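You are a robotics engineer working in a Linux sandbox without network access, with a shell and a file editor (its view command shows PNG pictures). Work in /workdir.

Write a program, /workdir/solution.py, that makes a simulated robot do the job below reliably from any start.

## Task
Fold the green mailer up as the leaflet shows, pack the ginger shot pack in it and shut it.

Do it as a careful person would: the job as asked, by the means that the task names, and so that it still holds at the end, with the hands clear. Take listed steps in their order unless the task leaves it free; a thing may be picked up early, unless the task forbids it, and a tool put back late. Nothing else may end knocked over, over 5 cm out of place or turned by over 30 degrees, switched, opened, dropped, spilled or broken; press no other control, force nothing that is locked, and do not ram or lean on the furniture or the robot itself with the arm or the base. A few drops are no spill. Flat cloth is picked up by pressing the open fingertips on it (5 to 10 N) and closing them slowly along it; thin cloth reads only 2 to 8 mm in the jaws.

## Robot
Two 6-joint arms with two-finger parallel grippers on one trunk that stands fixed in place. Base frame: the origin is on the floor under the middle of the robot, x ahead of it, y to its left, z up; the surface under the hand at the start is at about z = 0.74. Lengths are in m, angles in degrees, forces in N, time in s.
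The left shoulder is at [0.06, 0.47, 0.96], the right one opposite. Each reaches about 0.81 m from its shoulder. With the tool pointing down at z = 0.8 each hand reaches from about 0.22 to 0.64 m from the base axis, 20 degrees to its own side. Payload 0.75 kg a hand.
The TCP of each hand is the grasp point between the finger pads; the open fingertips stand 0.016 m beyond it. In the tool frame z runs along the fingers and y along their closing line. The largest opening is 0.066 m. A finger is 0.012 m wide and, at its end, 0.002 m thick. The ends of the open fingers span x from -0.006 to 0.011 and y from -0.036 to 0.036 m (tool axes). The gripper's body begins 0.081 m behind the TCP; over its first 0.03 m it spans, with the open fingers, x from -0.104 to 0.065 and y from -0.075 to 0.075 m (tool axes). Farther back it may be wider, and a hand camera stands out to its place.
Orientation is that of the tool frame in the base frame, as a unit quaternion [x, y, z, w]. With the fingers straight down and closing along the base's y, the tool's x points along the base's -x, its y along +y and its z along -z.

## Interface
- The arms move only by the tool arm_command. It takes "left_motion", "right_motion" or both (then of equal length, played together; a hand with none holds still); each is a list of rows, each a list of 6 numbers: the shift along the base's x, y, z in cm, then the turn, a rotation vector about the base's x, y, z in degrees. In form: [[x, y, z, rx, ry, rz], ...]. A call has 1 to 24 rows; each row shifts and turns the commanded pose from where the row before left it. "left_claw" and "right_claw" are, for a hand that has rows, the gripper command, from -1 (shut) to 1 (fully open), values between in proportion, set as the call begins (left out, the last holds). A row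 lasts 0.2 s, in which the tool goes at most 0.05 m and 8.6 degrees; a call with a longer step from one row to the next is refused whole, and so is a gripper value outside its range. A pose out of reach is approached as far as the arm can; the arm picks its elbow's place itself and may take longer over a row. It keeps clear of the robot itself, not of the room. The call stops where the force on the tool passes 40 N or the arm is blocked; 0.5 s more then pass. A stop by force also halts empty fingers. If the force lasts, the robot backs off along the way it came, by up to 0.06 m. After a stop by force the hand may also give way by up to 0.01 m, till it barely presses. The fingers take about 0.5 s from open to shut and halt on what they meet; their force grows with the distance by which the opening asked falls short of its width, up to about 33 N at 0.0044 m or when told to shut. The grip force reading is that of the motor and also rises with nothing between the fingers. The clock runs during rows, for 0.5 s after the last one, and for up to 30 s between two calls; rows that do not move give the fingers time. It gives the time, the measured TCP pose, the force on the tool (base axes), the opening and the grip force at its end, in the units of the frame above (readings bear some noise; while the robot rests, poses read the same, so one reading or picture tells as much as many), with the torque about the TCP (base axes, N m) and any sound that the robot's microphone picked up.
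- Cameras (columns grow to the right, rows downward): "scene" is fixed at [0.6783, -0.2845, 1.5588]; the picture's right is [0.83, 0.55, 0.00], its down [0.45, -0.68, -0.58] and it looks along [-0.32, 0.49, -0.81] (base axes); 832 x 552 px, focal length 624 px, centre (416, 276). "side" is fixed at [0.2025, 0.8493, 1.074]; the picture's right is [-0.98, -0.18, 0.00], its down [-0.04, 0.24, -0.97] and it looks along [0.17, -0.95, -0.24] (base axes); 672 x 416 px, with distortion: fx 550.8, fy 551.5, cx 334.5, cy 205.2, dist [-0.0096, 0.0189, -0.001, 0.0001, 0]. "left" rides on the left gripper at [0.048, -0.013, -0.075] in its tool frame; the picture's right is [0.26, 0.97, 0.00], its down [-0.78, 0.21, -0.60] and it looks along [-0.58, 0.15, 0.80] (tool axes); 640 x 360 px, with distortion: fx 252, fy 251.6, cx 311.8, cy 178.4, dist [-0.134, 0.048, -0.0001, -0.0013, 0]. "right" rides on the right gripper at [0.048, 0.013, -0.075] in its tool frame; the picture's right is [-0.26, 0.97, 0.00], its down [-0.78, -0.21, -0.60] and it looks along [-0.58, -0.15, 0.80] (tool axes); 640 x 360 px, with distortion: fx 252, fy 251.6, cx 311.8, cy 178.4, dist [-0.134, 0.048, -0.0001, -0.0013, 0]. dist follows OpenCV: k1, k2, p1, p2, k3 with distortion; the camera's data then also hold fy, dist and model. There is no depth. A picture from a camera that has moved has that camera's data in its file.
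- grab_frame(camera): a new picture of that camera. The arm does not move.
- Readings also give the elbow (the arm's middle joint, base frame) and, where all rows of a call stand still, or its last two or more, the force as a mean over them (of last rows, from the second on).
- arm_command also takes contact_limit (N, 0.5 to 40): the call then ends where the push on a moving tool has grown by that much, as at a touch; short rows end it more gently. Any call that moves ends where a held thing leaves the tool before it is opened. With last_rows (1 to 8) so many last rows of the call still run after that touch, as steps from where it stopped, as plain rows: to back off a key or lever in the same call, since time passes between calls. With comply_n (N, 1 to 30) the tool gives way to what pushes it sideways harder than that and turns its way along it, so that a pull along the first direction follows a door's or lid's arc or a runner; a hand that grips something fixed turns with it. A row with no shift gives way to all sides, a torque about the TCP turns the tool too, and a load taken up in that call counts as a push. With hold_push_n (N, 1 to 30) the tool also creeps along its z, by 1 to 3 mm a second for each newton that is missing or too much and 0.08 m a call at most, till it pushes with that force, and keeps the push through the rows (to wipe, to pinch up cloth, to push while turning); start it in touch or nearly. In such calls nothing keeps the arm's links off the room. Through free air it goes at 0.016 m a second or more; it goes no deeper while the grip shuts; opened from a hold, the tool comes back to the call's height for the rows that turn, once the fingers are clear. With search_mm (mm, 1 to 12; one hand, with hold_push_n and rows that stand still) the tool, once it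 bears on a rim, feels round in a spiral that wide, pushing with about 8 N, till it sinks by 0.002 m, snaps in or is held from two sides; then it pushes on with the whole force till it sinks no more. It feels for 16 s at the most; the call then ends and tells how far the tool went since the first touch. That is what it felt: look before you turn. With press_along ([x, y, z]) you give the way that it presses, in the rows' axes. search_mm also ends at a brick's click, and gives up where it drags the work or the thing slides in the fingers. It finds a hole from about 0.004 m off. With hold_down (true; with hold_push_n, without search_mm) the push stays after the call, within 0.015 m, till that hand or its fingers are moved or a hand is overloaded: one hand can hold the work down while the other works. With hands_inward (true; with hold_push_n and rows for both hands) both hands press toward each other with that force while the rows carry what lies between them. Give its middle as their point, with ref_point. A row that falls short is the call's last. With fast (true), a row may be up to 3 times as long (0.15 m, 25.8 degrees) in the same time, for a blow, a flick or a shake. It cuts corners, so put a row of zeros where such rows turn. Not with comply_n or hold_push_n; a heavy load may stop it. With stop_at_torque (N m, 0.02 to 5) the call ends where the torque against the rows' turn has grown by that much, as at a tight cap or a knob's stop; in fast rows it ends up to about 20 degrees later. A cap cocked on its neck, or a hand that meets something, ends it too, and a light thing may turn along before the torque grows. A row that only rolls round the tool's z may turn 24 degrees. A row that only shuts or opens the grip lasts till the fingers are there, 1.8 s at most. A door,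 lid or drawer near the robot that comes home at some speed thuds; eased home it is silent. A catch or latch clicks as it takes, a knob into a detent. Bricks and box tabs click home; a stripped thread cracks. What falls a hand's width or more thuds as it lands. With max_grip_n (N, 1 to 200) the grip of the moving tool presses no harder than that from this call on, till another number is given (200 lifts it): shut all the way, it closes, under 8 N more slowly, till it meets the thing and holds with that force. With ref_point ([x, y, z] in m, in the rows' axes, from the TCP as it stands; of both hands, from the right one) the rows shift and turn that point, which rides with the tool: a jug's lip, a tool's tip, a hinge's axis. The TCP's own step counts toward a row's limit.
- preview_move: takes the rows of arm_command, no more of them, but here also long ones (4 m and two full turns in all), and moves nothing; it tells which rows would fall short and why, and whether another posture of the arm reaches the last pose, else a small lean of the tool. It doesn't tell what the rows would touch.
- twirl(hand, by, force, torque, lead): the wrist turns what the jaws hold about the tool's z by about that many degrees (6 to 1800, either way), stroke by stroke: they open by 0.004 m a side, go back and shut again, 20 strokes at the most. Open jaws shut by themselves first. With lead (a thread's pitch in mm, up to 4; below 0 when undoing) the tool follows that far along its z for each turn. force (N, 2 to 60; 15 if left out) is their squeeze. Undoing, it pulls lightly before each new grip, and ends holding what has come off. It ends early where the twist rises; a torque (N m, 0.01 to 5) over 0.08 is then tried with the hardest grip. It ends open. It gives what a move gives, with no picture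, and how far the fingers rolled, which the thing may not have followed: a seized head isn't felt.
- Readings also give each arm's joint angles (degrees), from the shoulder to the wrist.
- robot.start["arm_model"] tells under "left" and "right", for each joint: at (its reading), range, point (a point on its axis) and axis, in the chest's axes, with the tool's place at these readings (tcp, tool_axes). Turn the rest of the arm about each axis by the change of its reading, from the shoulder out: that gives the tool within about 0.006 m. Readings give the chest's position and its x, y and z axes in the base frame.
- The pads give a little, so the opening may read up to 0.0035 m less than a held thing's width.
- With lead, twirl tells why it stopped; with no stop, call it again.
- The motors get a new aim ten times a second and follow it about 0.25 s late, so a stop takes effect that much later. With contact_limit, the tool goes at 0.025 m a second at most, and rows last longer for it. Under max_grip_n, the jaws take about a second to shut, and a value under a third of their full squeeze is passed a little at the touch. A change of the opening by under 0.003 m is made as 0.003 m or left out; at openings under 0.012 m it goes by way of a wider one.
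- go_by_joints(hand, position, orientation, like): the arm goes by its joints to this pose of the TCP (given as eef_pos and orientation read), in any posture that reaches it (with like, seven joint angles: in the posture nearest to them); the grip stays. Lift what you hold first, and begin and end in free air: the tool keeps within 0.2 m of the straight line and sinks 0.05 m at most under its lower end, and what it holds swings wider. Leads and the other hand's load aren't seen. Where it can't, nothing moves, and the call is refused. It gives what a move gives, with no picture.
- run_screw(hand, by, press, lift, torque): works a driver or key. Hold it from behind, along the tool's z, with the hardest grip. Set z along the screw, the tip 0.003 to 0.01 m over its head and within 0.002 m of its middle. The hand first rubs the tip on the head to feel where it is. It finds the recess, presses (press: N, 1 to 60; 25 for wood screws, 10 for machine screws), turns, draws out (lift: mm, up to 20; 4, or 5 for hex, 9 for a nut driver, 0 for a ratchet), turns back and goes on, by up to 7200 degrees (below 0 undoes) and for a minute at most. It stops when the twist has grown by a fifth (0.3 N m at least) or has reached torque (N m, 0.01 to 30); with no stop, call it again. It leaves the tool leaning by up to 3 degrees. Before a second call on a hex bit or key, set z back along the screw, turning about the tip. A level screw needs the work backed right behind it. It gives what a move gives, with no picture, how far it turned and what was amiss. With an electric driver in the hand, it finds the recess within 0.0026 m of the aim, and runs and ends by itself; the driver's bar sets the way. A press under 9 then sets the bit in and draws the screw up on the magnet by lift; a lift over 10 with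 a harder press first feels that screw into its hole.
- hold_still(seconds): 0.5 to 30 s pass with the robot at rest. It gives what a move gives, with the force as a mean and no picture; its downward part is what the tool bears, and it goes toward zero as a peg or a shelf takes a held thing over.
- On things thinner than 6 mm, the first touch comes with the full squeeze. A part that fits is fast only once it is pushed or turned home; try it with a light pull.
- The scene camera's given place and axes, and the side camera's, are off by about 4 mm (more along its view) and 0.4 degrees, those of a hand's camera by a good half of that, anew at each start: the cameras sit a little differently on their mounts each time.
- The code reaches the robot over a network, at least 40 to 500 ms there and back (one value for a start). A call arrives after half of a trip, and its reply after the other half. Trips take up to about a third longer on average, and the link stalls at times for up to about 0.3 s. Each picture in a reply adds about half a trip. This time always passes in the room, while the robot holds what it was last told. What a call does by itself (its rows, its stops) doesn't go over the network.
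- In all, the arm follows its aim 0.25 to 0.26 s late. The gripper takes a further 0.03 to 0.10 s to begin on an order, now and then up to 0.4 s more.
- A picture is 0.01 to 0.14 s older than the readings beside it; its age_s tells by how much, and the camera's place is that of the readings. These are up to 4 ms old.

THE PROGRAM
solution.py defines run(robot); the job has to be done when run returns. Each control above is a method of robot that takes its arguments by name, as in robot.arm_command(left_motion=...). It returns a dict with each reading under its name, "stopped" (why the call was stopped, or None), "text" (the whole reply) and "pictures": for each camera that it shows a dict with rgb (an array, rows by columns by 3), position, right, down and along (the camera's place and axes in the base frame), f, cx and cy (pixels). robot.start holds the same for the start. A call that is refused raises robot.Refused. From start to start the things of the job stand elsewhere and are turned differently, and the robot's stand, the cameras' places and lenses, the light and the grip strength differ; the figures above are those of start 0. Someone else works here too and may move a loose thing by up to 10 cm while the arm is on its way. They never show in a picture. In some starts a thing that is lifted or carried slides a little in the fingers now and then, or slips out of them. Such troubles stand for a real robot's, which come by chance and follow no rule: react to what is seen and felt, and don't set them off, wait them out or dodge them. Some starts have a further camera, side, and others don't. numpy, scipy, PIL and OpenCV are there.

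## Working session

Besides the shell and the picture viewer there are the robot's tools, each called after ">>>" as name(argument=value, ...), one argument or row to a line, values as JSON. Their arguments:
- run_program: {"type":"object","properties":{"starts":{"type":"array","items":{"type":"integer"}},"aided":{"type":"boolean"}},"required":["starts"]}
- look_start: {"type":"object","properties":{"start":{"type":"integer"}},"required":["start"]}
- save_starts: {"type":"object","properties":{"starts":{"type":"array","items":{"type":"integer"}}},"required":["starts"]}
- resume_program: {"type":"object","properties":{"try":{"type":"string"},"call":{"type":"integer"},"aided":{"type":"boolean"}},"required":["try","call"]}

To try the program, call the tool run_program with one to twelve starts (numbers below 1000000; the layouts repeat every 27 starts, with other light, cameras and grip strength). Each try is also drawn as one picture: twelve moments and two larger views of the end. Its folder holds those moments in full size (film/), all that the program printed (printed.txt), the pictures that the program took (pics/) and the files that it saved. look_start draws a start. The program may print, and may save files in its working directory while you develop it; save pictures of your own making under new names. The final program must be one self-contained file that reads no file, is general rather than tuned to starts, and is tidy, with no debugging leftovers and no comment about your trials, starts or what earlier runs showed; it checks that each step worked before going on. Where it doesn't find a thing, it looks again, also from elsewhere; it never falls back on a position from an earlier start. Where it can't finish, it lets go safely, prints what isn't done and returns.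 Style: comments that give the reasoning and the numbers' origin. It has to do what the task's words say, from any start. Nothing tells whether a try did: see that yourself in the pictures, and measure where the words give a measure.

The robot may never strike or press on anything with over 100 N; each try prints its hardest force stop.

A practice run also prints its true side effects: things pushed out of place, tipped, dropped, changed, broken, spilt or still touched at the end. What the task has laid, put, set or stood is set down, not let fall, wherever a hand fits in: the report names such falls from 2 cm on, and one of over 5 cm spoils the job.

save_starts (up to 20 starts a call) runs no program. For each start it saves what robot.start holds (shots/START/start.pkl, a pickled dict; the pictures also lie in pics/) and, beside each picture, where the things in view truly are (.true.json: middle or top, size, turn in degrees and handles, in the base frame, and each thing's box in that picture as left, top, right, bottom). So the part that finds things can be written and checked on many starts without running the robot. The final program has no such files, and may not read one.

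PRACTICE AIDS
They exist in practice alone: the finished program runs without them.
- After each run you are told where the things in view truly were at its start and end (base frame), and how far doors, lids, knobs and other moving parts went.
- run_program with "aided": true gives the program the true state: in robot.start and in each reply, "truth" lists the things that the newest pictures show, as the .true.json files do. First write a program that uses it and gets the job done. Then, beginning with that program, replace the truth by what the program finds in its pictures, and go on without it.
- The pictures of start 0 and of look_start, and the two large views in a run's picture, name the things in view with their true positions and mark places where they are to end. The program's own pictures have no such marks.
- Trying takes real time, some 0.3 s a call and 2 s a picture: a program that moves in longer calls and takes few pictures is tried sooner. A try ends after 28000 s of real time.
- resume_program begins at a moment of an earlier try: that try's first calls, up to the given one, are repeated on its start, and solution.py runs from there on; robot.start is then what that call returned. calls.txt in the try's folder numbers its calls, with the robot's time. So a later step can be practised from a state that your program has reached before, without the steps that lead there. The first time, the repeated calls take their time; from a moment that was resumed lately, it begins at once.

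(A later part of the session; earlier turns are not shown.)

```bash
cd /workdir && cat src/p3_vision.py
```

```text
# ---------------------------------------------------------------- vision

class View:
    """A picture without distortion, its pixels sorted by colour, and where it was taken from."""

    BORDER = 50     # room for the corners, which move outwards as the distortion goes

    def __init__(self, name, picture, q=None, fingers=()):
        self.name, self.q, self.f = name, q, picture["f"]
        self.given = (np.array(picture["position"]) * 1000,
                      nearest_rotation(np.column_stack([picture[k] for k in ("right", "down", "along")])))
        self.position, self.axes = self.given
        self.slack = np.ones(6)
        # The robot's pixel coordinates begin at a pixel's corner, OpenCV's at its middle.
        centre = vec(picture["cx"], picture["cy"]) - 0.5
        self.centre = centre + self.BORDER
        before = np.array([[self.f, 0, centre[0]], [0, picture.get("fy", self.f), centre[1]], [0, 0, 1]])
        after = np.array([[self.f, 0, self.centre[0]], [0, self.f, self.centre[1]], [0, 0, 1]])
        self.size = np.array(picture["rgb"].shape[1::-1]) + 2 * self.BORDER
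        maps = cv2.initUndistortRectifyMap(before, np.array(picture.get("dist", np.zeros(5)), float), None,
                                           after, tuple(self.size.tolist()), cv2.CV_32FC1)
        rgb = cv2.remap(cv2.GaussianBlur(picture["rgb"].astype(np.float32), (0, 0), 0.8), *maps, cv2.INTER_LINEAR)
        # A hand's own fingers shine with the wood's colour, so they are blacked out.
        for finger in fingers:
            rgb[self.hull(finger)] = 0
        self.sort_colours(rgb)

    def sort_colours(self, rgb):
        """Colours are told by log(G/R) and log(B/G), counted from the wood's to cancel the cast.

        There the card lies at (0.65, 0.05), the pack's yellow at (0, -0.75) and all greys at
        (0.2, 0.25). Dark grey is the robot, which may hide anything and so counts for nothing.
        """
        logs = np.log(rgb + 6)
        a, b, light = logs[..., 1] - logs[..., 0] + 0.28, logs[..., 2] - logs[..., 1] + 0.39, rgb[..., 1]
        for radius in (0.15, 0.1):
            wood = (np.hypot(a, b) < radius) & (light > 35)
            if wood.sum() > 3000:
                a, b = a - np.median(a[wood]), b - np.median(b[wood])
        wood_light = np.median(light[wood]) if wood.sum() > 3000 else 110
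        green = (a > 0.4) & (light > 14)
        self.wood = (np.abs(a) < 0.13) & (np.abs(b) < 0.16) & (light > 22)
        self.yellow = (b < -0.28) & (a < 0.3) & (light > 25)
        white = ~green & (b > 0.12) & (light > wood_light * 1.1)
        self.card = green.astype(np.int8) - (self.wood | white)
        self.pack = 2 * self.yellow.astype(np.int8) + white - 2 * (self.wood | green).astype(np.int8)
        self.find_edges(a, rgb[..., 1] - rgb[..., 0])

    def find_edges(self, chroma, excess):
        """Where card meets wood or white, to a fraction of a pixel, with the outward normals."""
        contours = cv2.findContours((chroma > 0.36).astype(np.uint8), cv2.RETR_LIST, cv2.CHAIN_APPROX_NONE)[0]
        pixels = np.vstack([c[::2, 0] for c in contours if len(c) > 25] + [np.zeros((1, 2), int)])
        smooth = cv2.GaussianBlur(chroma, (0, 0), 1.5)
        normals = -np.stack(np.gradient(smooth)[::-1], -1)[pixels[:, 1], pixels[:, 0]]
        normals /= norm(normals, axis=1)[:, None] + 1e-9
        across = (pixels[:, None] + normals[:, None] * np.arange(-4, 4.1, 0.5)[:, None]).transpose(2, 0, 1)[::-1]
        kind = map_coordinates(self.card, across, order=0)
        good = (kind[:, :3] > 0).all(1) & (kind[:, -3:] < 0).all(1)
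        # G - R mixes linearly in a blurred edge, so its mean across the edge tells where that is.
        profile = map_coordinates(excess, across, order=1)
        inside, outside = profile[:, :3].mean(1, keepdims=True), profile[:, -3:].mean(1, keepdims=True)
        share = np.clip((profile - outside) / np.maximum(inside - outside, 1), 0, 1)
        self.edges = (pixels + normals * (share.sum(1, keepdims=True) / 2 - 4.25))[good]
        self.normals = normals[good]

    def project(self, points):
        local = (points - self.position) @ self.axes
        return self.centre + self.f * local[..., :2] / np.maximum(local[..., 2:], 1), local[..., 2]

    def sample(self, image, points):
        """The image's value at each point; zero outside the picture."""
        pixels, depth = self.project(points)
        pixels = np.clip(np.round(pixels), 0, self.size - 1).astype(int)
        return image[pixels[..., 1], pixels[..., 0]] * (depth > 5)

    def cover(self, faces):
        """The pixels that these faces cover."""
        mask = np.zeros(self.size[::-1], np.uint8)
        for face in faces:
            pixels, depth = self.project(face)
            if (depth > 10).sum() > 2:
                cv2.fillPoly(mask, [np.round(pixels[depth > 10] * 16).astype(np.int32)], 1, shift=4)
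        return mask

    def hull(self, points):
        """The pixels that a convex body covers."""
        pixels, depth = self.project(points)
        mask = np.zeros(self.size[::-1], np.uint8)
        if depth.min() > 10:
            cv2.fillConvexPoly(mask, cv2.convexHull(np.round(pixels * 16).astype(np.int32)), 1, shift=4)
        return mask > 0

    def votes(self, mailer):
        """How many pixels under the model speak for it, and how many against."""
        under = self.card[self.cover(mailer.faces(self.position)) > 0]
        return vec(np.count_nonzero(under > 0), np.count_nonzero(under < 0))

    def match(self, mailer, reach):
        """Pair the picture's edges with the model's outline.

        Gives each pair's distance in pixels, the pixels per mm there, and how the distance changes
        with the mailer's state and with a shift and turn of the camera.
        """
        R, t = mailer.frames()
        faces = mailer.faces(self.position)
        points = np.vstack(faces)
        along = np.vstack([directions @ Ri.T for (_, directions), Ri in zip(RIMS, R)])
        points += along * 0.7
        pixels, depth = self.project(points)
        tangents = self.project(points + along)[0] - pixels
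        facing = np.sign(np.einsum("ij,ij->i", R[:, :, 2], self.position - t))[OWNER]
        normals = tangents[:, ::-1] * [-1, 1] * (facing / (norm(tangents, axis=1) + 1e-9))[:, None]
        beyond = np.round(pixels + 2.5 * normals).astype(int)
        outline = np.flatnonzero((depth > 15) & (beyond >= 0).all(1) & (beyond < self.size).all(1))
        outline = outline[self.cover(faces)[beyond[outline, 1], beyond[outline, 0]] == 0]
        if len(outline) == 0 or len(self.edges) == 0:
            return np.zeros(0), np.ones(0), np.zeros((0, len(mailer.state))), np.zeros((0, 6))
        # A difference in direction counts as a distance, so that corners pair with the right side.
        weight = 5 + 2 * reach * self.f / np.median(depth[outline])
        tree = cKDTree(np.c_[pixels[outline], normals[outline] * weight])
        nearest = outline[tree.query(np.c_[self.edges, self.normals * weight])[1]]
        scale, offset = self.f / depth[nearest], pixels[nearest] - self.edges
        good = ((norm(offset, axis=1) < (3 * reach + 2) * scale + 2)
                & (np.einsum("ij,ij->i", normals[nearest], self.normals) > 0.8))
        i, scale = nearest[good], scale[good]
        slant = -np.einsum("ij,ij->i", normals[i], pixels[i] - self.centre) / self.f
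        gradient = np.c_[normals[i], slant] * scale[:, None] @ self.axes.T
        axes, pivots = np.einsum("ijk,ik->ij", R, AXES), np.einsum("ijk,ik->ij", R, PIVOTS) + t
        by_angle = np.cross(points[i], gradient) @ axes.T - gradient @ np.cross(axes, pivots).T
        return (np.einsum("ij,ij->i", normals[i], offset[good]), scale,
                np.c_[gradient[:, :2], rad(by_angle) * MOVED_BY[OWNER[i]]],
                -np.c_[gradient, np.cross(points[i] - self.position, gradient)])


def fit(views, guess, spread, start=None, reaches=(6, 4, 2.5, 1.5, 1, 0.7, 0.5, 0.5)):
    """Fit the mailer, and each camera within its slack, to the edges: robust Gauss-Newton.

    Gives the mailer and the covariance of its state and of the cameras' corrections.
    """
    n = len(guess.state)
    placed = [(view.position, view.axes) for view in views]
    prior = np.concatenate([spread] + [view.slack for view in views]) ** -2.0
    x = np.zeros(len(prior))
    if start is not None:
        x[:n] = start.state - guess.state
    for reach in reaches:
        H, g = np.diag(prior), prior * x
        for k, view in enumerate(views):
            error, scale, by_state, by_camera = view.match(Mailer(guess.state + x[:n]), reach)
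            # Neighbouring edge points share their errors, so each counts as a fifth of a measurement.
            weight = 0.2 / ((reach * scale) ** 2 + 0.4 ** 2 + error ** 2)
            J, columns = np.c_[by_state, by_camera], np.r_[:n, n + 6 * k:n + 6 * k + 6]
            H[np.ix_(columns, columns)] += J.T @ (J * weight[:, None])
            g[columns] += J.T @ (weight * error)
        x -= np.linalg.solve(H, g)
        for view, (position, axes), change in zip(views, placed, x[n:].reshape(-1, 6)):
            view.position, view.axes = position + change[:3], expm(change[3:]) @ axes
    return Mailer(guess.state + x[:n]), np.linalg.inv(H)


def search(score, middle, extent, step, rounds=4):
    """The (x, y, turn) with the best score: a grid, then finer grids round its best point."""
    best, extent, step = np.array(middle, float), np.array(extent, float), np.array(step, float)
    for _ in range(rounds):
        xs, ys, turns = (c + s * np.arange(-int(e / s), int(e / s) + 1) for c, e, s in zip(best, extent, step))
        shifts = np.array([(x, y, 0) for x in xs for y in ys])
        scores = np.array([score(shifts, turn) for turn in turns])
        i, j = np.unravel_index(scores.argmax(), scores.shape)
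        best, extent, step = vec(*shifts[j, :2], turns[i]), step * 1.01, step / 2
    return best


def find_mailer(views, mailer, extent):
    """Slide the mailer, folded as it is, to where it covers most card and least wood."""
    points = mailer.at((0, 0, 0)).points()[::3]

    def score(shifts, turn):
        placed = shifts[:, None] + points @ yaw(turn).T
        return sum(view.sample(view.card, placed).sum(1) for view in views)

    return mailer.at(search(score, mailer.pose, extent, (16, 16, 10)))


def doubt(views, mailer):
    """The share of the pixels under the model that speak against it; 1 if hardly any is card."""
    card, other = sum(view.votes(mailer) for view in views)
    return other / (card + other) if card > 2000 else 1.0


def sweep_creases(views, mailer, spread):
    """Try each crease whose angle is in doubt over its range, and keep what the pixels favour."""
    best = Mailer(mailer.state)
    for name, sigma in zip(list(PANELS)[1:], spread):
        if sigma >= 8:
            trials = []
            for change in np.linspace(-3, 3, 19):
                best[name] = max(mailer[name] + change * sigma, 0)
                card, other = sum(view.votes(best) for view in views)
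                trials.append((card - other - 15 * change ** 2, best[name]))
            best[name] = max(trials)[1]
    return best


def pack_points(spacing):
    """Points of the pack, without the pale strip low on its long sides, which looks like wood."""
    xs, ys = (np.linspace(-1, 1, int(size / spacing) + 2) * size / 2 for size in PACK_SIZE[:2])
    return np.array([p for x in xs for y in ys for p in ((x, y, PACK_SIZE[2]), (x, y, 11), (x, y / 2, 0))]) + UP * TABLE


def pack_cover(view, pose):
    return view.hull(pack_points(200) @ yaw(pose[2]).T + vec(*pose[:2], 0))


def find_pack(views, middle, extent):
    """The pack's (x, y, heading), or None: a coarse search, then its outline is moved to fit."""
    points = pack_points(20)

    def score(shifts, turn):
        placed = shifts[:, None] + points @ yaw(turn).T
        return sum((2 * view.sample(view.yellow, placed).astype(int) - view.sample(view.wood, placed)).sum(1)
                   for view in views)

    def overlap(pose):
        return sum(view.pack[pack_cover(view, pose)].sum() for view in views)

    pose = search(score, (*middle, 0), (*extent, 90), (16, 16, 15), rounds=2)
    for step in (6, 6, 3, 3, 1.5, 0.7):
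        for move in np.diag([step] * 3):
            move[:2] = yaw(pose[2])[:2, :2] @ move[:2]
            pose = max((pose, pose + move, pose - move), key=overlap)
    # Seen whole, over half of the pack is yellow and next to nothing in its outline is wood.
    for view in views:
        mask = pack_cover(view, pose)
        if mask.sum() > 300 and view.yellow[mask].mean() > 0.35 and view.wood[mask].mean() < 0.2:
            return pose
    return None


Sample = namedtuple("Sample", "view blank position axes whiten")


class Calibration:
    """Finds the errors of the arms and of the scene camera from pictures of the flat blank.

    Each picture tells where its camera is relative to the blank. The blank's place is unknown
    too, once for each place where it has lain.
    """

    SCENE_SPREAD = np.repeat([5, 0.008], 3)
    SLOP = np.repeat([0.5, 0.003], 3)       # what the arms' error model leaves unexplained

    def __init__(self, arms):
        self.arms, self.scene = arms, np.zeros(6)
        self.blanks, self.samples = [], []

    def values(self):
        return np.concatenate([self.arms[LEFT].calibration, self.arms[RIGHT].calibration, self.scene, *self.blanks])

    def adopt(self, x):
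        self.arms[LEFT].calibration, self.arms[RIGHT].calibration, self.scene = x[:18], x[18:36], x[36:42]
        self.blanks = list(x[42:].reshape(-1, 3))

    def camera(self, view, x=None):
        x = self.values() if x is None else x
        if view.name == "scene":
            return view.given[0] + x[36:39], expm(x[39:42]) @ view.given[1]
        return self.arms[view.name].camera(view.q, *view.given, x[:18] if view.name == LEFT else x[18:36])

    def add(self, view):
        """Measure a picture against the blank's newest place, if enough of its outline is seen."""
        view.slack = np.repeat([20, 0.1], 3) if view.name in SIDE else self.SCENE_SPREAD * 2
        blank = find_mailer([view], Mailer().at(self.blanks[-1]), (50, 50, 11))
        fixed = np.full(len(blank.state), 1e-3)
        _, covariance = fit([view], blank, fixed, reaches=(15, 10, 7, 5, 3, 2, 1, 0.7, 0.5, 0.5))
        if doubt([view], blank) < 0.04 and len(view.match(blank, 0.5)[0]) > 120:
            into = np.kron(np.eye(2), blank.axes.T)
            covariance = into @ covariance[-6:, -6:] @ into.T + np.diag(self.SLOP ** 2) * (view.name in SIDE)
            self.samples.append(Sample(view, len(self.blanks) - 1, blank.axes.T @ (view.position - blank.centre),
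                                       blank.axes.T @ view.axes, np.linalg.inv(np.linalg.cholesky(covariance))))

    def misfits(self, x):
        """For each picture, six differences between prediction and measurement in standard deviations."""
        rows = []
        for view, k, position, axes, whiten in self.samples:
            blank = Mailer().at(x[42 + 3 * k:45 + 3 * k])
            p, R = self.camera(view, x)
            rows.append(whiten @ np.r_[blank.axes.T @ (p - blank.centre) - position, logm(blank.axes.T @ R @ axes.T)])
        return np.reshape(rows, (-1, 6))

    def solve(self):
        """Least squares, dropping the worst picture for as long as one clearly does not fit."""
        spread = np.r_[Arm.SPREAD, Arm.SPREAD, self.SCENE_SPREAD]
        while self.samples:
            self.adopt(least_squares(lambda x: np.r_[self.misfits(x).ravel(), x[:42] / spread], self.values(),
                                     x_scale=np.r_[spread, [5, 5, 1] * len(self.blanks)], loss="soft_l1",
                                     f_scale=2, ftol=1e-4, max_nfev=20).x)
            misfit = np.sqrt((self.misfits(self.values()) ** 2).mean(1))
            if misfit.max() < 3:
                return
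            del self.samples[misfit.argmax()]
```

```bash
cd /workdir && cat src/p5_setup.py src/p7_job.py
```

```text
# ---------------------------------------------------------------- getting ready

# The mailer's working places as (x, y, turn), all within reach of both arms. Turned by 35 degrees,
# the left hand gets behind the lid. The ears need room before the trunk, the lid a nearer place.
FOR_WALLS, FOR_SIDES, FOR_LID = vec(350, 80, 35), vec(415, 50, 0), vec(355, 5, 0)

# The hand's leans and rolls for the calibration pictures span those of the work.
FIRST_SURVEY = [(0, 15, 90), (22, 22, 150), (0, 15, 250), (-12, 35, 170), (-15, 5, 30)]
SECOND_SURVEY = [(0, 45, 90), (20, 12, 70), (0, 0, 130), (-15, 10, 200), (10, 25, 270), (0, 42, 180), (-10, 22, 10)]


def between(a, b, step=(10, 10, 3)):
    """The places on the way from a to b."""
    return np.linspace(a, b, int(np.abs((b - a) / step).max()) + 2)[1:]


class Preparer(Worker):
    """Finds the things, calibrates, and lays blank and pack out for the work."""

    pack = None

    def find_blank(self):
        """Look from both sides with all cameras; if that fails, from further places."""
        for x, y, half in ((330, 30, 290), (400, 130, 200), (330, -70, 200)):
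            frame = Mailer().at((x, y, 0))
            self.swing({hand: self.at(hand, (0, half, 215), tool(0, 15, 90), frame=frame) for hand in SIDE},
                       opening=FULL)
            views = [self.picture(name) for name in (LEFT, RIGHT, "scene")]
            # The blank looks much the same turned by a third, so each sixth of a turn has its own search.
            found = [find_mailer(views, Mailer().at((380, 50, turn)), (200, 330, 30)) for turn in range(-180, 180, 60)]
            self.mailer = max(found, key=lambda mailer: sum(view.votes(mailer) for view in views) @ (1, -2))
            if doubt(views, self.mailer) < 0.25:
                return
        raise Trouble("the mailer is not to be seen")

    def survey_pose(self, hand, R):
        """Hold the hand 10 cm up with the blank in the part of its picture that the fingers leave free."""
        frame = self.mailer.at((max(self.mailer.pose[0], 320), self.mailer.pose[1], 0))
        sight, camera = R @ vec(-0.37, 0, 0.93), R @ vec(45, 0, -91)
        point = vec(30, 50, 0) + sight * (100 + camera[2]) / sight[2] - camera
        poses = (self.at(hand, point + heading(115) * nearer, R, frame=frame) for nearer in range(0, 181, 30))
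        return next((pose for pose in poses if self.reaches(hand, [pose])), None)

    def calibrate(self, leans):
        """Take pictures of the blank with each hand; begin again if it has been moved meanwhile."""
        calibration = self.calibration
        for _ in range(3):
            before, kept = calibration.values(), list(calibration.samples)
            calibration.blanks.append(self.mailer.pose)
            self.swing({hand: self.post(hand) for hand in SIDE}, opening=FULL)
            calibration.add(self.picture("scene"))
            for hand in SIDE:
                for pose in filter(None, (self.survey_pose(hand, tool(*lean)) for lean in leans)):
                    self.swing({hand: pose})
                    calibration.add(self.picture(hand))
                self.swing({hand: self.post(hand)})
                calibration.add(self.picture(hand))
            calibration.solve()
            new = [sample.view.name for sample in calibration.samples if sample.blank == len(calibration.blanks) - 1]
            if min(new.count(hand) for hand in SIDE) >= len(leans) - 1:
                self.mailer = self.mailer.at(calibration.blanks[-1])
                return self.look()
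            calibration.samples = kept
            calibration.adopt(before)
            self.find_blank()
        raise Trouble("the cameras could not be calibrated")

    def find_pack(self):
        """Search the newest pictures, then look from above the right half of the table."""
        for place in ((400, -200), (470, -60), (380, -380), None):
            self.pack = find_pack(self.views, (470, -100), (270, 380))
            if self.pack is not None:
                return
            if place:
                self.swing({RIGHT: self.at(RIGHT, (0, 0, 180), tool(-10, 10, 180), frame=Mailer().at((*place, 0)))})
                self.views = [self.picture(RIGHT), self.picture("scene")]
                self.swing({RIGHT: self.post(RIGHT)})
        raise Trouble("the pack is not to be seen")

    def pack_pose(self, pack, R, height):
        """The right hand over the middle of the pack; R is in the pack's axes."""
        R = yaw(pack[2]) @ R
        return Pose(vec(*pack[:2], TABLE + height) - R @ TIP, R, NO_FORCE)

    def pack_grasps(self, pack):
        """Ways to take the pack across its width, the most upright first, each with the pack's heading.

        That heading is the end nearer to the shoulder; the wrist leans that way to reach farther.
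        """
        away = self.arms[RIGHT].points[0, :2] - pack[:2]
        toward = deg(np.arctan2(away[1], away[0]))
        pack = vec(*pack[:2], toward + wrap(pack[2] - toward, 180))
        across = np.sign(toward - pack[2])
        for along, side in ((0, 0), (8, 0), (16, 0), (8, 4), (16, 4), (24, 0), (24, 5), (16, 9), (32, 5), (32, 10)):
            R = tool(along, side * across, 0)
            if self.reaches(RIGHT, [self.pack_pose(pack, R, z) for z in (23, 50)], spare=15):
                yield pack, R

    def take_pack(self):
        """Grip the pack, with a last look from right above it. Gives the hand's axes in the pack's."""
        for _ in range(4):
            pack, R = next(self.pack_grasps(self.pack), (None, None))
            if pack is None:
                raise Trouble("the pack lies out of reach")
            nearer = pack + heading(pack[2]) * 35
            self.enter(RIGHT, self.pack_pose(nearer, R, 90), opening=FULL)
            self.views = [self.picture(RIGHT)]
            seen = find_pack(self.views, pack[:2], (50, 50))
            if seen is not None and norm(seen[:2] - pack[:2]) < 30 and abs(wrap(seen[2] - pack[2], 180)) < 15:
                self.pack = pack = vec(*seen[:2], pack[2] + wrap(seen[2] - pack[2], 180))
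                self.move(RIGHT, self.pack_pose(pack, R, 50))
                self.move(RIGHT, self.pack_pose(pack, R, 23), step=8)
                # 10 N holds the pack without denting the carton.
                self.grip(RIGHT, 0, still=8, max_grip_n=10)
                if abs(self.arms[RIGHT].opening - PACK_SIZE[1]) < 6:
                    return R
                self.grip(RIGHT, FULL, max_grip_n=200)
            self.move(RIGHT, self.pack_pose(nearer, R, 90), step=25)
            self.leave(RIGHT)
            self.look()
            self.find_pack()
        raise Trouble("the pack could not be gripped")

    def work_area(self, for_walls):
        """Where card and right hand will pass low over the table."""
        flat, walled = Mailer(), Mailer()
        walled["front"] = walled["back"] = 90
        places = [flat.at(pose) for pose in (self.mailer.pose, *between(self.mailer.pose, for_walls, (30, 30, 9)))]
        places += [walled.at(pose) for pose in between(for_walls, FOR_SIDES, (30, 30, 9))]
        hand = [FOR_SIDES[:2] + (x, -y) for x in (-35, 0, 35) for y in range(180, 245, 15)]
        box = [FOR_LID[:2] + (x, -y) for x in range(-70, 91, 20) for y in range(0, 101, 20)]
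        return cKDTree(np.vstack([place.points()[:, :2] for place in places] + [hand, box]))

    def clutter(self):
        """Points of the table that no camera sees bare, or where one sees another thing."""
        cells = np.array([(x, y, TABLE) for x in range(180, 700, 6) for y in range(-420, 200, 6)], float)
        bare, taken = np.zeros(len(cells), bool), np.zeros(len(cells), bool)
        for view in self.views:
            ours = view.cover(self.mailer.faces(view.position)) | pack_cover(view, self.pack)
            ours = cv2.dilate(ours, np.ones((13, 13), np.uint8)) > 0
            other = (((view.card != 0) & ~view.wood) | view.yellow) & ~ours
            taken |= view.sample(cv2.erode(other.astype(np.uint8), np.ones((3, 3), np.uint8)), cells) > 0
            bare |= view.sample(view.wood | ours, cells) > 0
        return cKDTree(cells[taken | ~bare, :2])

    def parking_place(self, work_area):
        """None if the pack may stay; else a near place out of the way with most room round it."""
        outline = pack_points(15)[::3, :2]

        def room(tree, places):
            return vec(*[tree.query(place[:2] + outline @ yaw(place[2])[:2, :2].T)[0].min() for place in places])

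        if room(work_area, [self.pack])[0] > 18:
            return None
        places = np.array([(x, y, turn) for x in range(264, 580, 12) for y in range(-300, 0, 12)
                           for turn in range(-225, -45, 15)], float)
        places = places[room(work_area, places) > 22]
        score = np.minimum(room(self.clutter(), places), 55) - 0.06 * norm(places[:, :2] - self.pack[:2], axis=1)
        for place in places[np.argsort(-score)[:300]]:
            if self.reaches(RIGHT, [self.pack_pose(place, tool(0, 0, 0), 23)], spare=-5):
                return place
        raise Trouble("there is no room to put the pack aside")

    def park_pack(self, place):
        """Carry the pack aside, 15 mm over the table: clear of the card, and no height to fall from."""
        R = self.take_pack()
        self.move(RIGHT, self.pack_pose(self.pack, R, 38), step=6, carrying=True, touching=True)
        self.move(RIGHT, self.pack_pose(place, R, 38), step=12, carrying=True, touching=True)
        self.move(RIGHT, self.pack_pose(place, R, 23)._replace(force=-2 * UP), step=4, carrying=True)
        self.grip(RIGHT, FULL, max_grip_n=200)
        self.move(RIGHT, self.pack_pose(place, R, 50), self.pack_pose(place, R, 70), step=20)
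        self.leave(RIGHT)

    def drag_blank(self, goal, push=13):
        """Slide the blank under two fingertips: they grip the card better than the table does."""
        start = self.mailer.pose
        whole = vec(*(goal - start)[:2], np.clip(wrap(goal[2] - start[2]), -75, 75))

        def press(hand, spot, lean, pose, z, force=0):
            R = yaw(-pose[2] * SIDE[hand]) @ tool(*heading(110)[:2] * lean, 150)
            return self.at(hand, (*spot, z), R, leading(R, -UP, tip_corners()), -UP * force, self.mailer.at(pose))

        def choose(hand, goal):
            for lean in (5, 16, 28):
                for spot in ((0, 115), (0, 165), (77, 108), (150, 90)):
                    poses = [press(hand, spot, lean, pose, 3) for pose in (start, (start + goal) / 2, goal)]
                    if self.reaches(hand, poses) and min(pose.p[0] for pose in poses) > 255:
                        return spot, lean
            return None

        # Where no pair of spots stays in reach all the way, a part of the way is gone.
        for goal in (start + whole * share for share in (1, 0.6, 0.35)):
            chosen = {hand: choose(hand, goal) for hand in SIDE}
            if all(chosen.values()):
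                break
        else:
            raise Trouble("the blank lies out of reach")
        way = [start, *between(start, goal)]

        def both(pose, z, force=0):
            return {hand: [press(hand, *chosen[hand], pose, z, force)] for hand in SIDE}

        self.swing({hand: poses[0] for hand, poses in both(start, 70).items()}, opening=0)
        self.look()
        if norm(self.mailer.pose - start) < 6:
            self.move_together(both(start, 18))
            self.move_together(both(start, 7), step=6)
            self.move_together(both(start, 3, push), step=3)
            paths = {hand: [press(hand, *chosen[hand], pose, 3, push) for pose in way] for hand in SIDE}
            # The table's friction, about 0.35 of the push, is asked for too.
            self.move_together({hand: [b._replace(force=b.force + (b.p - a.p) / max(norm(b.p - a.p), 2) * push * 0.35)
                                       for a, b in zip(path, path[1:])] for hand, path in paths.items()})
            self.mailer = self.mailer.at(goal)
            self.move_together({hand: both(goal, 13)[hand] + both(goal, 70)[hand] for hand in SIDE})
        self.swing({hand: self.post(hand) for hand in SIDE}, opening=FULL)
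        self.look(shift=10)

    def get_ready(self):
        self.find_blank()
        self.calibrate(FIRST_SURVEY)
        # The table may end not far before a blank that lies far out, so that stays about as far out.
        self.for_walls = for_walls = vec(np.clip(self.mailer.pose[0] - 20, FOR_WALLS[0], 380), *FOR_WALLS[1:])
        for _ in range(7):
            self.find_pack()
            place = self.parking_place(self.work_area(for_walls))
            if place is not None:
                self.park_pack(place)
                self.look()
            elif norm(self.mailer.pose[:2] - for_walls[:2]) > 15 or abs(wrap(self.mailer["base"] - for_walls[2])) > 6:
                self.drag_blank(for_walls)
            else:
                self.mailer["base"] = wrap(self.mailer["base"])
                return self.calibrate(SECOND_SURVEY)
        raise Trouble("blank and pack could not be laid out")


# ---------------------------------------------------------------- the job

class Job(Folder):
    """Runs the folds in the leaflet's order, each until it is seen to be done."""

    def back_off(self):
        """Let go of whatever is held, and draw both hands back along their fingers."""
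        for hand, arm in self.arms.items():
            self.lean(hand, NO_FORCE)
            self.grip(hand, min(arm.opening + 25, FULL), max_grip_n=200)
            p, R, _ = self.now(hand)
            self.move(hand, Pose(p - R[:, 2] * 70 + UP * 10, R, NO_FORCE), touching=True)

    def bring(self, place):
        """Put the mailer at a working place, unless it is near enough."""
        for _ in range(3):
            if norm(self.mailer.pose[:2] - place[:2]) < 14 and abs(self.mailer["base"] - place[2]) < 7:
                return
            if self.mailer["front"] < 60:
                self.drag_blank(place)
            else:
                self.carry(place)
                self.leave(LEFT, RIGHT)
                self.look(shift=8)
        raise Trouble("the mailer could not be slid to its place")

    def attempt(self, what, place, step, done, tries=3):
        for _ in range(tries):
            if done():
                return
            try:
                self.bring(place)
                step()
            except Trouble as trouble:
                print(f"{what}: {trouble}")
                self.back_off()
            self.leave(LEFT, RIGHT)
            self.look(shift=8)
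        if not done():
            raise Trouble(f"{what} did not succeed")

    def stages(self):
        def folded(least, *names):
            return lambda: min(self.mailer[name] for name in names) >= least

        def pack_inside():
            self.find_pack()
            return norm(self.pack[:2] - self.mailer.pose[:2]) < 25

        return [
            ("folding the front wall", self.for_walls, self.fold_front, folded(72, "front")),
            ("raising the back wall", self.for_walls, self.start_back, folded(25, "back")),
            ("folding the back wall", self.for_walls, self.fold_back, folded(74, "back")),
            ("folding the left ears", FOR_SIDES, lambda: self.fold_ears(LEFT), folded(60, "left front ear", "left back ear")),
            ("folding the right ears", FOR_SIDES, lambda: self.fold_ears(RIGHT), folded(60, "right front ear", "right back ear")),
            ("locking the right side", FOR_SIDES, lambda: self.fold_side(RIGHT), lambda: RIGHT in self.locked),
            ("locking the left side", FOR_LID, lambda: self.fold_side(LEFT), lambda: LEFT in self.locked),
            ("putting the pack in", FOR_LID, self.put_pack_in, pack_inside),
            ("folding the left wing", FOR_LID, self.fold_left_wing, folded(85, "left wing")),
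            ("shutting the lid", FOR_LID, self.shut_lid, folded(85, "lid")),
        ]


def run(robot):
    job = Job(robot)
    job.get_ready()
    for stage in job.stages():
        job.attempt(*stage)
```

```bash
cd /workdir && sed -n 1,275p src/p6_folds.py
```

```text
# ---------------------------------------------------------------- folding
#
# What the numbers rest on: a crease yields at about 12 degrees under 1 N m for each metre of its
# length, and keeps half of the angle it was taken to, or 0.6 of it if held there for 5 s. So a
# wall that is to stand at 85 degrees is taken to 145. That moment would slide or tip the light
# mailer, so the other hand always holds it.

class Edge:
    """A point on a flat panel's edge, which a finger takes up round the crease."""

    def __init__(self, work, hand, crease, outward, point, inward, force):
        self.work, self.hand = work, hand
        self.crease, self.point = vec(*crease, CARD / 2), vec(*point, 0)
        self.outward, self.inward = heading(outward), heading(inward)
        self.force = force      # what bends the crease from this point

    def turned(self, angle, point):
        turn = expm(np.cross(self.outward, UP) * rad(angle))
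        return self.crease + turn @ (point - self.crease), turn

    def finger(self, R, opening):
        """The tip's corners of the finger that has the edge on its inner side."""
        return tip_corners(opening, (1 if R[:, 1] @ self.inward < 0 else -1) if opening else 0)

    def catch(self, R, push):
        """Set an open finger on the table and its pad against the edge. Gives the touch and the pad's point."""
        work, hand, inward = self.work, self.hand, self.inward
        corners = self.finger(R, FULL)
        pad = leading(R, inward, corners)
        edge = self.point + UP * ((R @ pad)[2] - (corners @ R.T)[:, 2].min())

        def at(before, height, force=NO_FORCE):
            return work.at(hand, edge - inward * before + UP * height, R, pad, force)

        work.move(hand, at(22, 45), step=28, turn=7, opening=FULL)
        work.move(hand, at(20, 15))
        work.move(hand, at(14, 5), step=5)
        work.move(hand, at(9, 0, -6 * UP), step=4)
        work.move(hand, at(0, 0, 3 * inward - 6 * UP), at(0, 0, max(push, 10) * inward - 5 * UP), step=3)
        return edge + inward * np.clip((work.where(hand, pad) - edge) @ inward, -3, 1), pad

    def lift(self, R, top, push, follow):
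        """Raise the edge by the pad's friction, so that the crease keeps a gap to get a finger into."""
        edge, pad = self.catch(R, push)

        def at(angle, share=1, gap=0):
            point, turn = self.turned(angle, edge + self.outward * gap)
            force = turn @ (self.inward * push + UP * self.force * min(1, angle / 15)) * share
            return self.work.at(self.hand, point, expm(np.cross(self.outward, UP) * rad(angle * follow)) @ R, pad, force)

        self.work.move(self.hand, *map(at, np.linspace(0, top, 9)[1:]), step=8)
        self.work.move(self.hand, at(top * 0.9, 0, 2), at(top * 0.6, 0, 6), at(top * 0.3, 0, 10))

    def use(self, opening, table):
        """How the finger lies under the panel. Rows: angle, the tool's leans and heading, depth, offset."""
        self.opening, self.table = opening, table

    def under(self, angle, share=0, gap=0):
        *lean, depth, offset = lookup(angle, self.table)
        R, corners = tool(*lean), self.finger(tool(*lean), self.opening)
        facing = -self.outward * np.sin(rad(max(angle, 60))) + UP * min(np.cos(rad(angle)), 0)
        pad = leading(R, facing, corners)
        point, turn = self.turned(angle, self.point + self.outward * gap + np.cross(UP, self.outward) * offset)
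        # The edge rides on the finger's face while that is steeper than the panel, else the tip bears.
        slope = deg(np.arccos(-R[:, 2] @ self.outward)) + (0 if self.opening else 21)
        steeper = rad(max(angle, slope))
        point = point - depth * (self.outward * np.cos(steeper) + UP * np.sin(steeper))
        point[2] = max(point[2], 1 + (R @ pad)[2] - (tip_corners(self.opening) @ R.T)[:, 2].min())
        lever = (self.point - self.crease) @ self.outward
        force = turn @ (UP + self.inward * np.tan(rad(np.clip(slope - angle, 0, 50)))) * self.force * share
        force *= lever / (lever - depth)
        return self.work.at(self.hand, point, R, pad, force)

    def get_under(self, angle):
        work, hand, beside = self.work, self.hand, self.under(angle, gap=12)
        work.move(hand, beside._replace(p=beside.p + UP * 30), step=28, turn=7, opening=self.opening)
        work.move(hand, beside, step=8)
        work.move(hand, self.under(angle), self.under(angle, 0.6), step=4)

    def sweep(self, angles, share=0, gap=0, step=10):
        way = [angle for a, b in zip(angles, angles[1:]) for angle in np.linspace(a, b, int(abs(b - a) / 8) + 2)[1:]]
        self.work.move(self.hand, *(self.under(angle, share, gap) for angle in way), step=step, touching=True)


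class Folder(Preparer):
    """The folds, one method for each."""

    def __init__(self, robot):
        super().__init__(robot)
        self.locked = set()     # the side walls that have been pressed home

    def hover(self, hand, pose, opening):
        """Go to a pose just short of the work and look, since the mailer may have been moved meanwhile."""
        before = self.mailer.pose
        self.enter(hand, pose(), opening=opening)
        self.look()
        if norm(self.mailer.pose - before) > 15:
            raise Trouble("the mailer has been moved")

    def hold_down(self, hand, x, y, R, force, opening=0):
        """Press a panel that stays flat onto the table."""
        lowest = leading(R, -UP, tip_corners(opening))

        def at(z, push=0):
            return self.at(hand, (x, y, z), R, lowest, -UP * push)

        self.hover(hand, lambda: at(80), opening)
        self.move(hand, at(60), at(20))
        self.move(hand, at(7), step=6)
        self.move(hand, at(3, force), step=3)

    def lift_off(self, hand, shift=(0, 10, 80)):
        self.move(hand, self.now(hand, UP * 10), self.now(hand, shift))

    def raise_edge(self, name, edge, R, top, push, follow, least):
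        """Lift a flat panel till it stays up by the least angle; each new try presses harder."""
        for extra in (0, 3, 6, 3):
            if self.mailer[name] >= least:
                return
            edge.lift(R, top, push + extra, follow)
            self.expect(name, least, 6)
            self.move(edge.hand, self.now(edge.hand, UP * 45 - edge.inward * 15))
            self.look()
        if self.mailer[name] < least:
            raise Trouble(f"the {name} wall does not come off the table")

    def fold_front(self):
        R = tool(-8, 12, 270)
        self.enter(RIGHT, self.at(RIGHT, (-110, 75, 80), R), opening=FULL)
        self.hold_down(LEFT, 27, -8, tool(27, 24, 225), 22)
        self.lean(LEFT, (-6, 0, -22))
        self.look()
        edge = Edge(self, RIGHT, (-WALL_X, 0), 180, (-100.3, 30), 0, 4)
        self.raise_edge("front", edge, R, 38, 13, 0, least=4.5)
        self.lean(LEFT, (-3, 0, -20))
        edge.use(26, [(20, -20, 14, 270, 7, 0), (45, -20, 14, 270, 8, 0), (80, -18, 16, 270, 12, 0),
                      (110, -18, 18, 270, 10, 0), (150, -18, 20, 270, 9, 0)])
        edge.get_under(self.mailer["front"])
        edge.sweep([self.mailer["front"], 143], share=1)
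        self.expect("front", 80, 15)
        self.wait(8)
        edge.sweep([143, 100], step=15)
        edge.sweep([100, 80], gap=4)
        self.move(RIGHT, self.now(RIGHT, (-5, 20, 45)))
        self.lift_off(LEFT, (30, 40, 80))

    def start_back(self):
        """Back wall and lid rise as one. They are taken by a wing's corner, which the left hand reaches."""
        R = tool(0, 18, 118)
        self.enter(LEFT, self.at(LEFT, (170, 170, 120), R), opening=FULL)
        self.hold_down(RIGHT, -22, 15, tool(4, 16, 270), 15, opening=FULL)
        self.look()
        edge = Edge(self, LEFT, (WALL_X, 0), 0, (189, 93), 195, 1.8)
        self.raise_edge("back", edge, R, 30, 5, 0.55, least=1.5)
        edge.use(FULL, [(45, 0, 18, 118, 17, 0), (90, 5, 18, 92, 17, 0)])
        edge.get_under(self.mailer["back"])
        edge.sweep([self.mailer["back"], 88], share=1)
        self.expect("back", 36, 12)
        self.expect("lid", 1, 3)
        self.expect("left wing", 1, 3)
        edge.sweep([88, 60], gap=2)
        edge.sweep([60, 40], gap=12)
        self.move(LEFT, self.now(LEFT, (0, 60, 10)))
        self.lift_off(RIGHT)

    def fold_back(self):
        """Push the lid over from behind; past 126 degrees the tip slides down to spare the lid's crease."""
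        self.hold_down(RIGHT, -10, 165, tool(0, 25, 110), 18)
        self.look()
        edge, angle = Edge(self, LEFT, (WALL_X, 0), 0, (244, 40), 180, 1.2), self.mailer["back"]
        edge.use(0, [(40, 12, 18, 150, 17, 0), (70, 24, 14, 170, 17, 0), (95, 28, 12, 180, 20, -25),
                     (126, 16, 12, 180, 25, -35), (131, 16, 12, 180, 95, -35), (136, 16, 12, 180, 152, -30),
                     (170, 8, 12, 180, 152, -30)])
        beside = edge.under(angle, gap=25)
        self.enter(LEFT, beside._replace(p=beside.p + self.mailer.axes @ vec(0, 110, 40)), opening=0)
        edge.get_under(angle)
        edge.sweep([angle, 126, 131, 136, 152], share=1)
        self.expect("back", 84, 15)
        self.wait(8)
        edge.sweep([152, 136], step=15)
        self.move(LEFT, *(self.at(LEFT, point, tool(*lean, 180)) for point, lean in (
            ((50, 15, 40), (28, 10)), ((75, 25, 50), (32, 10)), ((115, 60, 70), (28, 15)), ((90, 190, 110), (10, 15)))))
        self.lift_off(RIGHT)
        for hand in SIDE:
            self.expect(hand + " back ear", -3, 3)

    def pinch_front(self, hand, y, R):
        """Take the front wall between the fingers, low down. Gives that pose for any place of the mailer."""
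        def at(z, x=-WALL_X, frame=None):
            return self.at(hand, (x, y, z), R, frame=frame)

        self.hover(hand, lambda: at(85, -58), 40)
        self.move(hand, at(70, -58), at(16, -56))
        self.move(hand, at(16), opening=0, still=3, touching=True)
        if not 0.5 < self.arms[hand].opening < 8:
            raise Trouble("the front wall is not between the fingers")
        self.expect("front", 89, 3)
        return lambda pose: at(16, frame=self.mailer.at(pose))

    def release_front(self, hand):
        self.lean(hand, NO_FORCE)
        self.grip(hand, 40)
        self.lift_off(hand, (-8, 20, 75))

    def carry(self, goal):
        """Slide the mailer along by its front wall. Close beside a side wall the fingers need more lean."""
        y, R = (44, tool(0, 20, 270)) if self.mailer["right outer"] > 45 else (25, tool(0, 12, 270))
        ends = [self.mailer, self.mailer.at(goal)]
        hand = RIGHT if self.reaches(RIGHT, [self.at(RIGHT, (-WALL_X, y, 16), R, frame=end) for end in ends], 10) else LEFT
        front = self.mailer["front"]
        pinched = self.pinch_front(hand, y, R)
        way = between(self.mailer.pose, goal, (12, 12, 4))
        self.mailer = self.mailer.at(goal)
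        self.move(hand, *map(pinched, way), touching=True)
        self.release_front(hand)
        self.expect("front", front, 4)

    def push_ear(self, hand, wall, table, first, last, hold):
        """Take an ear round with the shut fingers. Rows: angle, the tool's leans and heading, radius, height."""
        end = 1 if wall == "back" else -1
        flanks = np.array([[x, y, -d] for d in range(0, 44, 2) for x in (-4.5 - TAPER * d, 4.5 + 0.34 * d)
                           for y in (-2.5 - TAPER * d, 2.5 + TAPER * d)])

        def at(angle, gap=0, push=0):
            *lean, radius, z = lookup(angle, table)
            R, along, normal = tool(*lean), heading(90 + end * angle), heading(90 + end * (angle + 90))
            crease = vec((WALL_X + z / np.tan(rad(self.mailer[wall]))) * end, 85, z)
            # Of the fingers' flanks, what lies within the ear's outline touches first.
            points = flanks @ R.T
            out = points @ along + radius
            points = points[(points[:, 2] + z < np.interp(out, [24, 47.6], [45, 29])) & (out < 50)]
            return self.at(hand, crease + along * radius - normal * (1.5 + (points @ normal).max() + gap), R,
                           force=normal * push)

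        beside = at(first, gap=9)
        self.move(hand, beside._replace(p=beside.p + self.mailer.axes @ vec(0, 20 * SIDE[hand], 45)), step=28, turn=7)
        self.move(hand, beside)
        self.move(hand, *(at(angle, push=1.5) for angle in np.arange(last, first, -6)[::-1]), step=8)
        self.expect(f"{hand} {wall} ear", last * (0.58 if hold else 0.45), 20)
        if hold:
            self.wait(hold)
        self.move(hand, *map(at, np.linspace(last, last * 0.55, 5)[1:-1]), at(last * 0.55, gap=4))
        self.move(hand, self.now(hand, (-10 if hold else 0, 20, 45)))

    def fold_ears(self, hand):
        """The lid's wing stands over the back ear, so that ear is first nudged out from under it."""
        self.hold_down(OTHER[hand], -12, 120, tool(-8, 26, 170), 20)
        self.look()
        self.enter(hand, self.at(hand, (60, 175, 70), tool(0, 35, 90)), opening=0)
        self.push_ear(hand, "back", [(0, 0, 35, 90, 41, 13), (50, 0, 35, 90, 41, 18)], -3, 50, 0)
        self.move(hand, self.at(hand, (0, 180, 80), tool(0, 5, 60)), self.at(hand, (0, 160, 80), tool(-22, 3, 10)), step=25)
        self.push_ear(hand, "back", [(25, -29, 3, 0, 40, 15), (80, -22, 6, 0, 37, 20)], 19, 148, 5)
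        self.push_ear(hand, "front", [(0, -20, 4, 20, 40, 10), (50, -16, 14, 20, 42, 11), (70, -10, 20, 20, 42, 12),
                                      (98, -10, 20, 20, 31, 14), (150, -12, 12, 15, 35, 17)], -2, 148, 5)
        self.expect("front", self.mailer["front"] - 3, 5)
        self.expect("back", self.mailer["back"] - 2, 4)
        self.move(hand, self.at(hand, (-20, 170, 80), tool(0, 10, 60)), step=25)
        self.lift_off(OTHER[hand])

    def square_back(self, hand):
        """Push the lid upright again: with the back wall leaning, its ears stand too high for the side walls."""
        R = tool(2, 48, 180)
        self.enter(hand, self.at(hand, (20, 190, 110), R), self.at(hand, (95, 150, 110), R),
                   self.at(hand, (95, 100, 105), R), opening=0)
        self.move(hand, self.at(hand, (52, 100, 105), R), step=8, touching=True)
        self.move(hand, self.at(hand, (85, 100, 105), R), self.at(hand, (85, 170, 105), R))
        self.expect("back", 85, 4)
        self.leave(hand)

    def curl_side(self, hand):
        """Take the flap's end up by friction, to leave a gap under it.

        A hard push along the flap would buckle its last crease, which is better left stiff. So the
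        pad turns under the edge as that rises, and the push eases off.
        """
```

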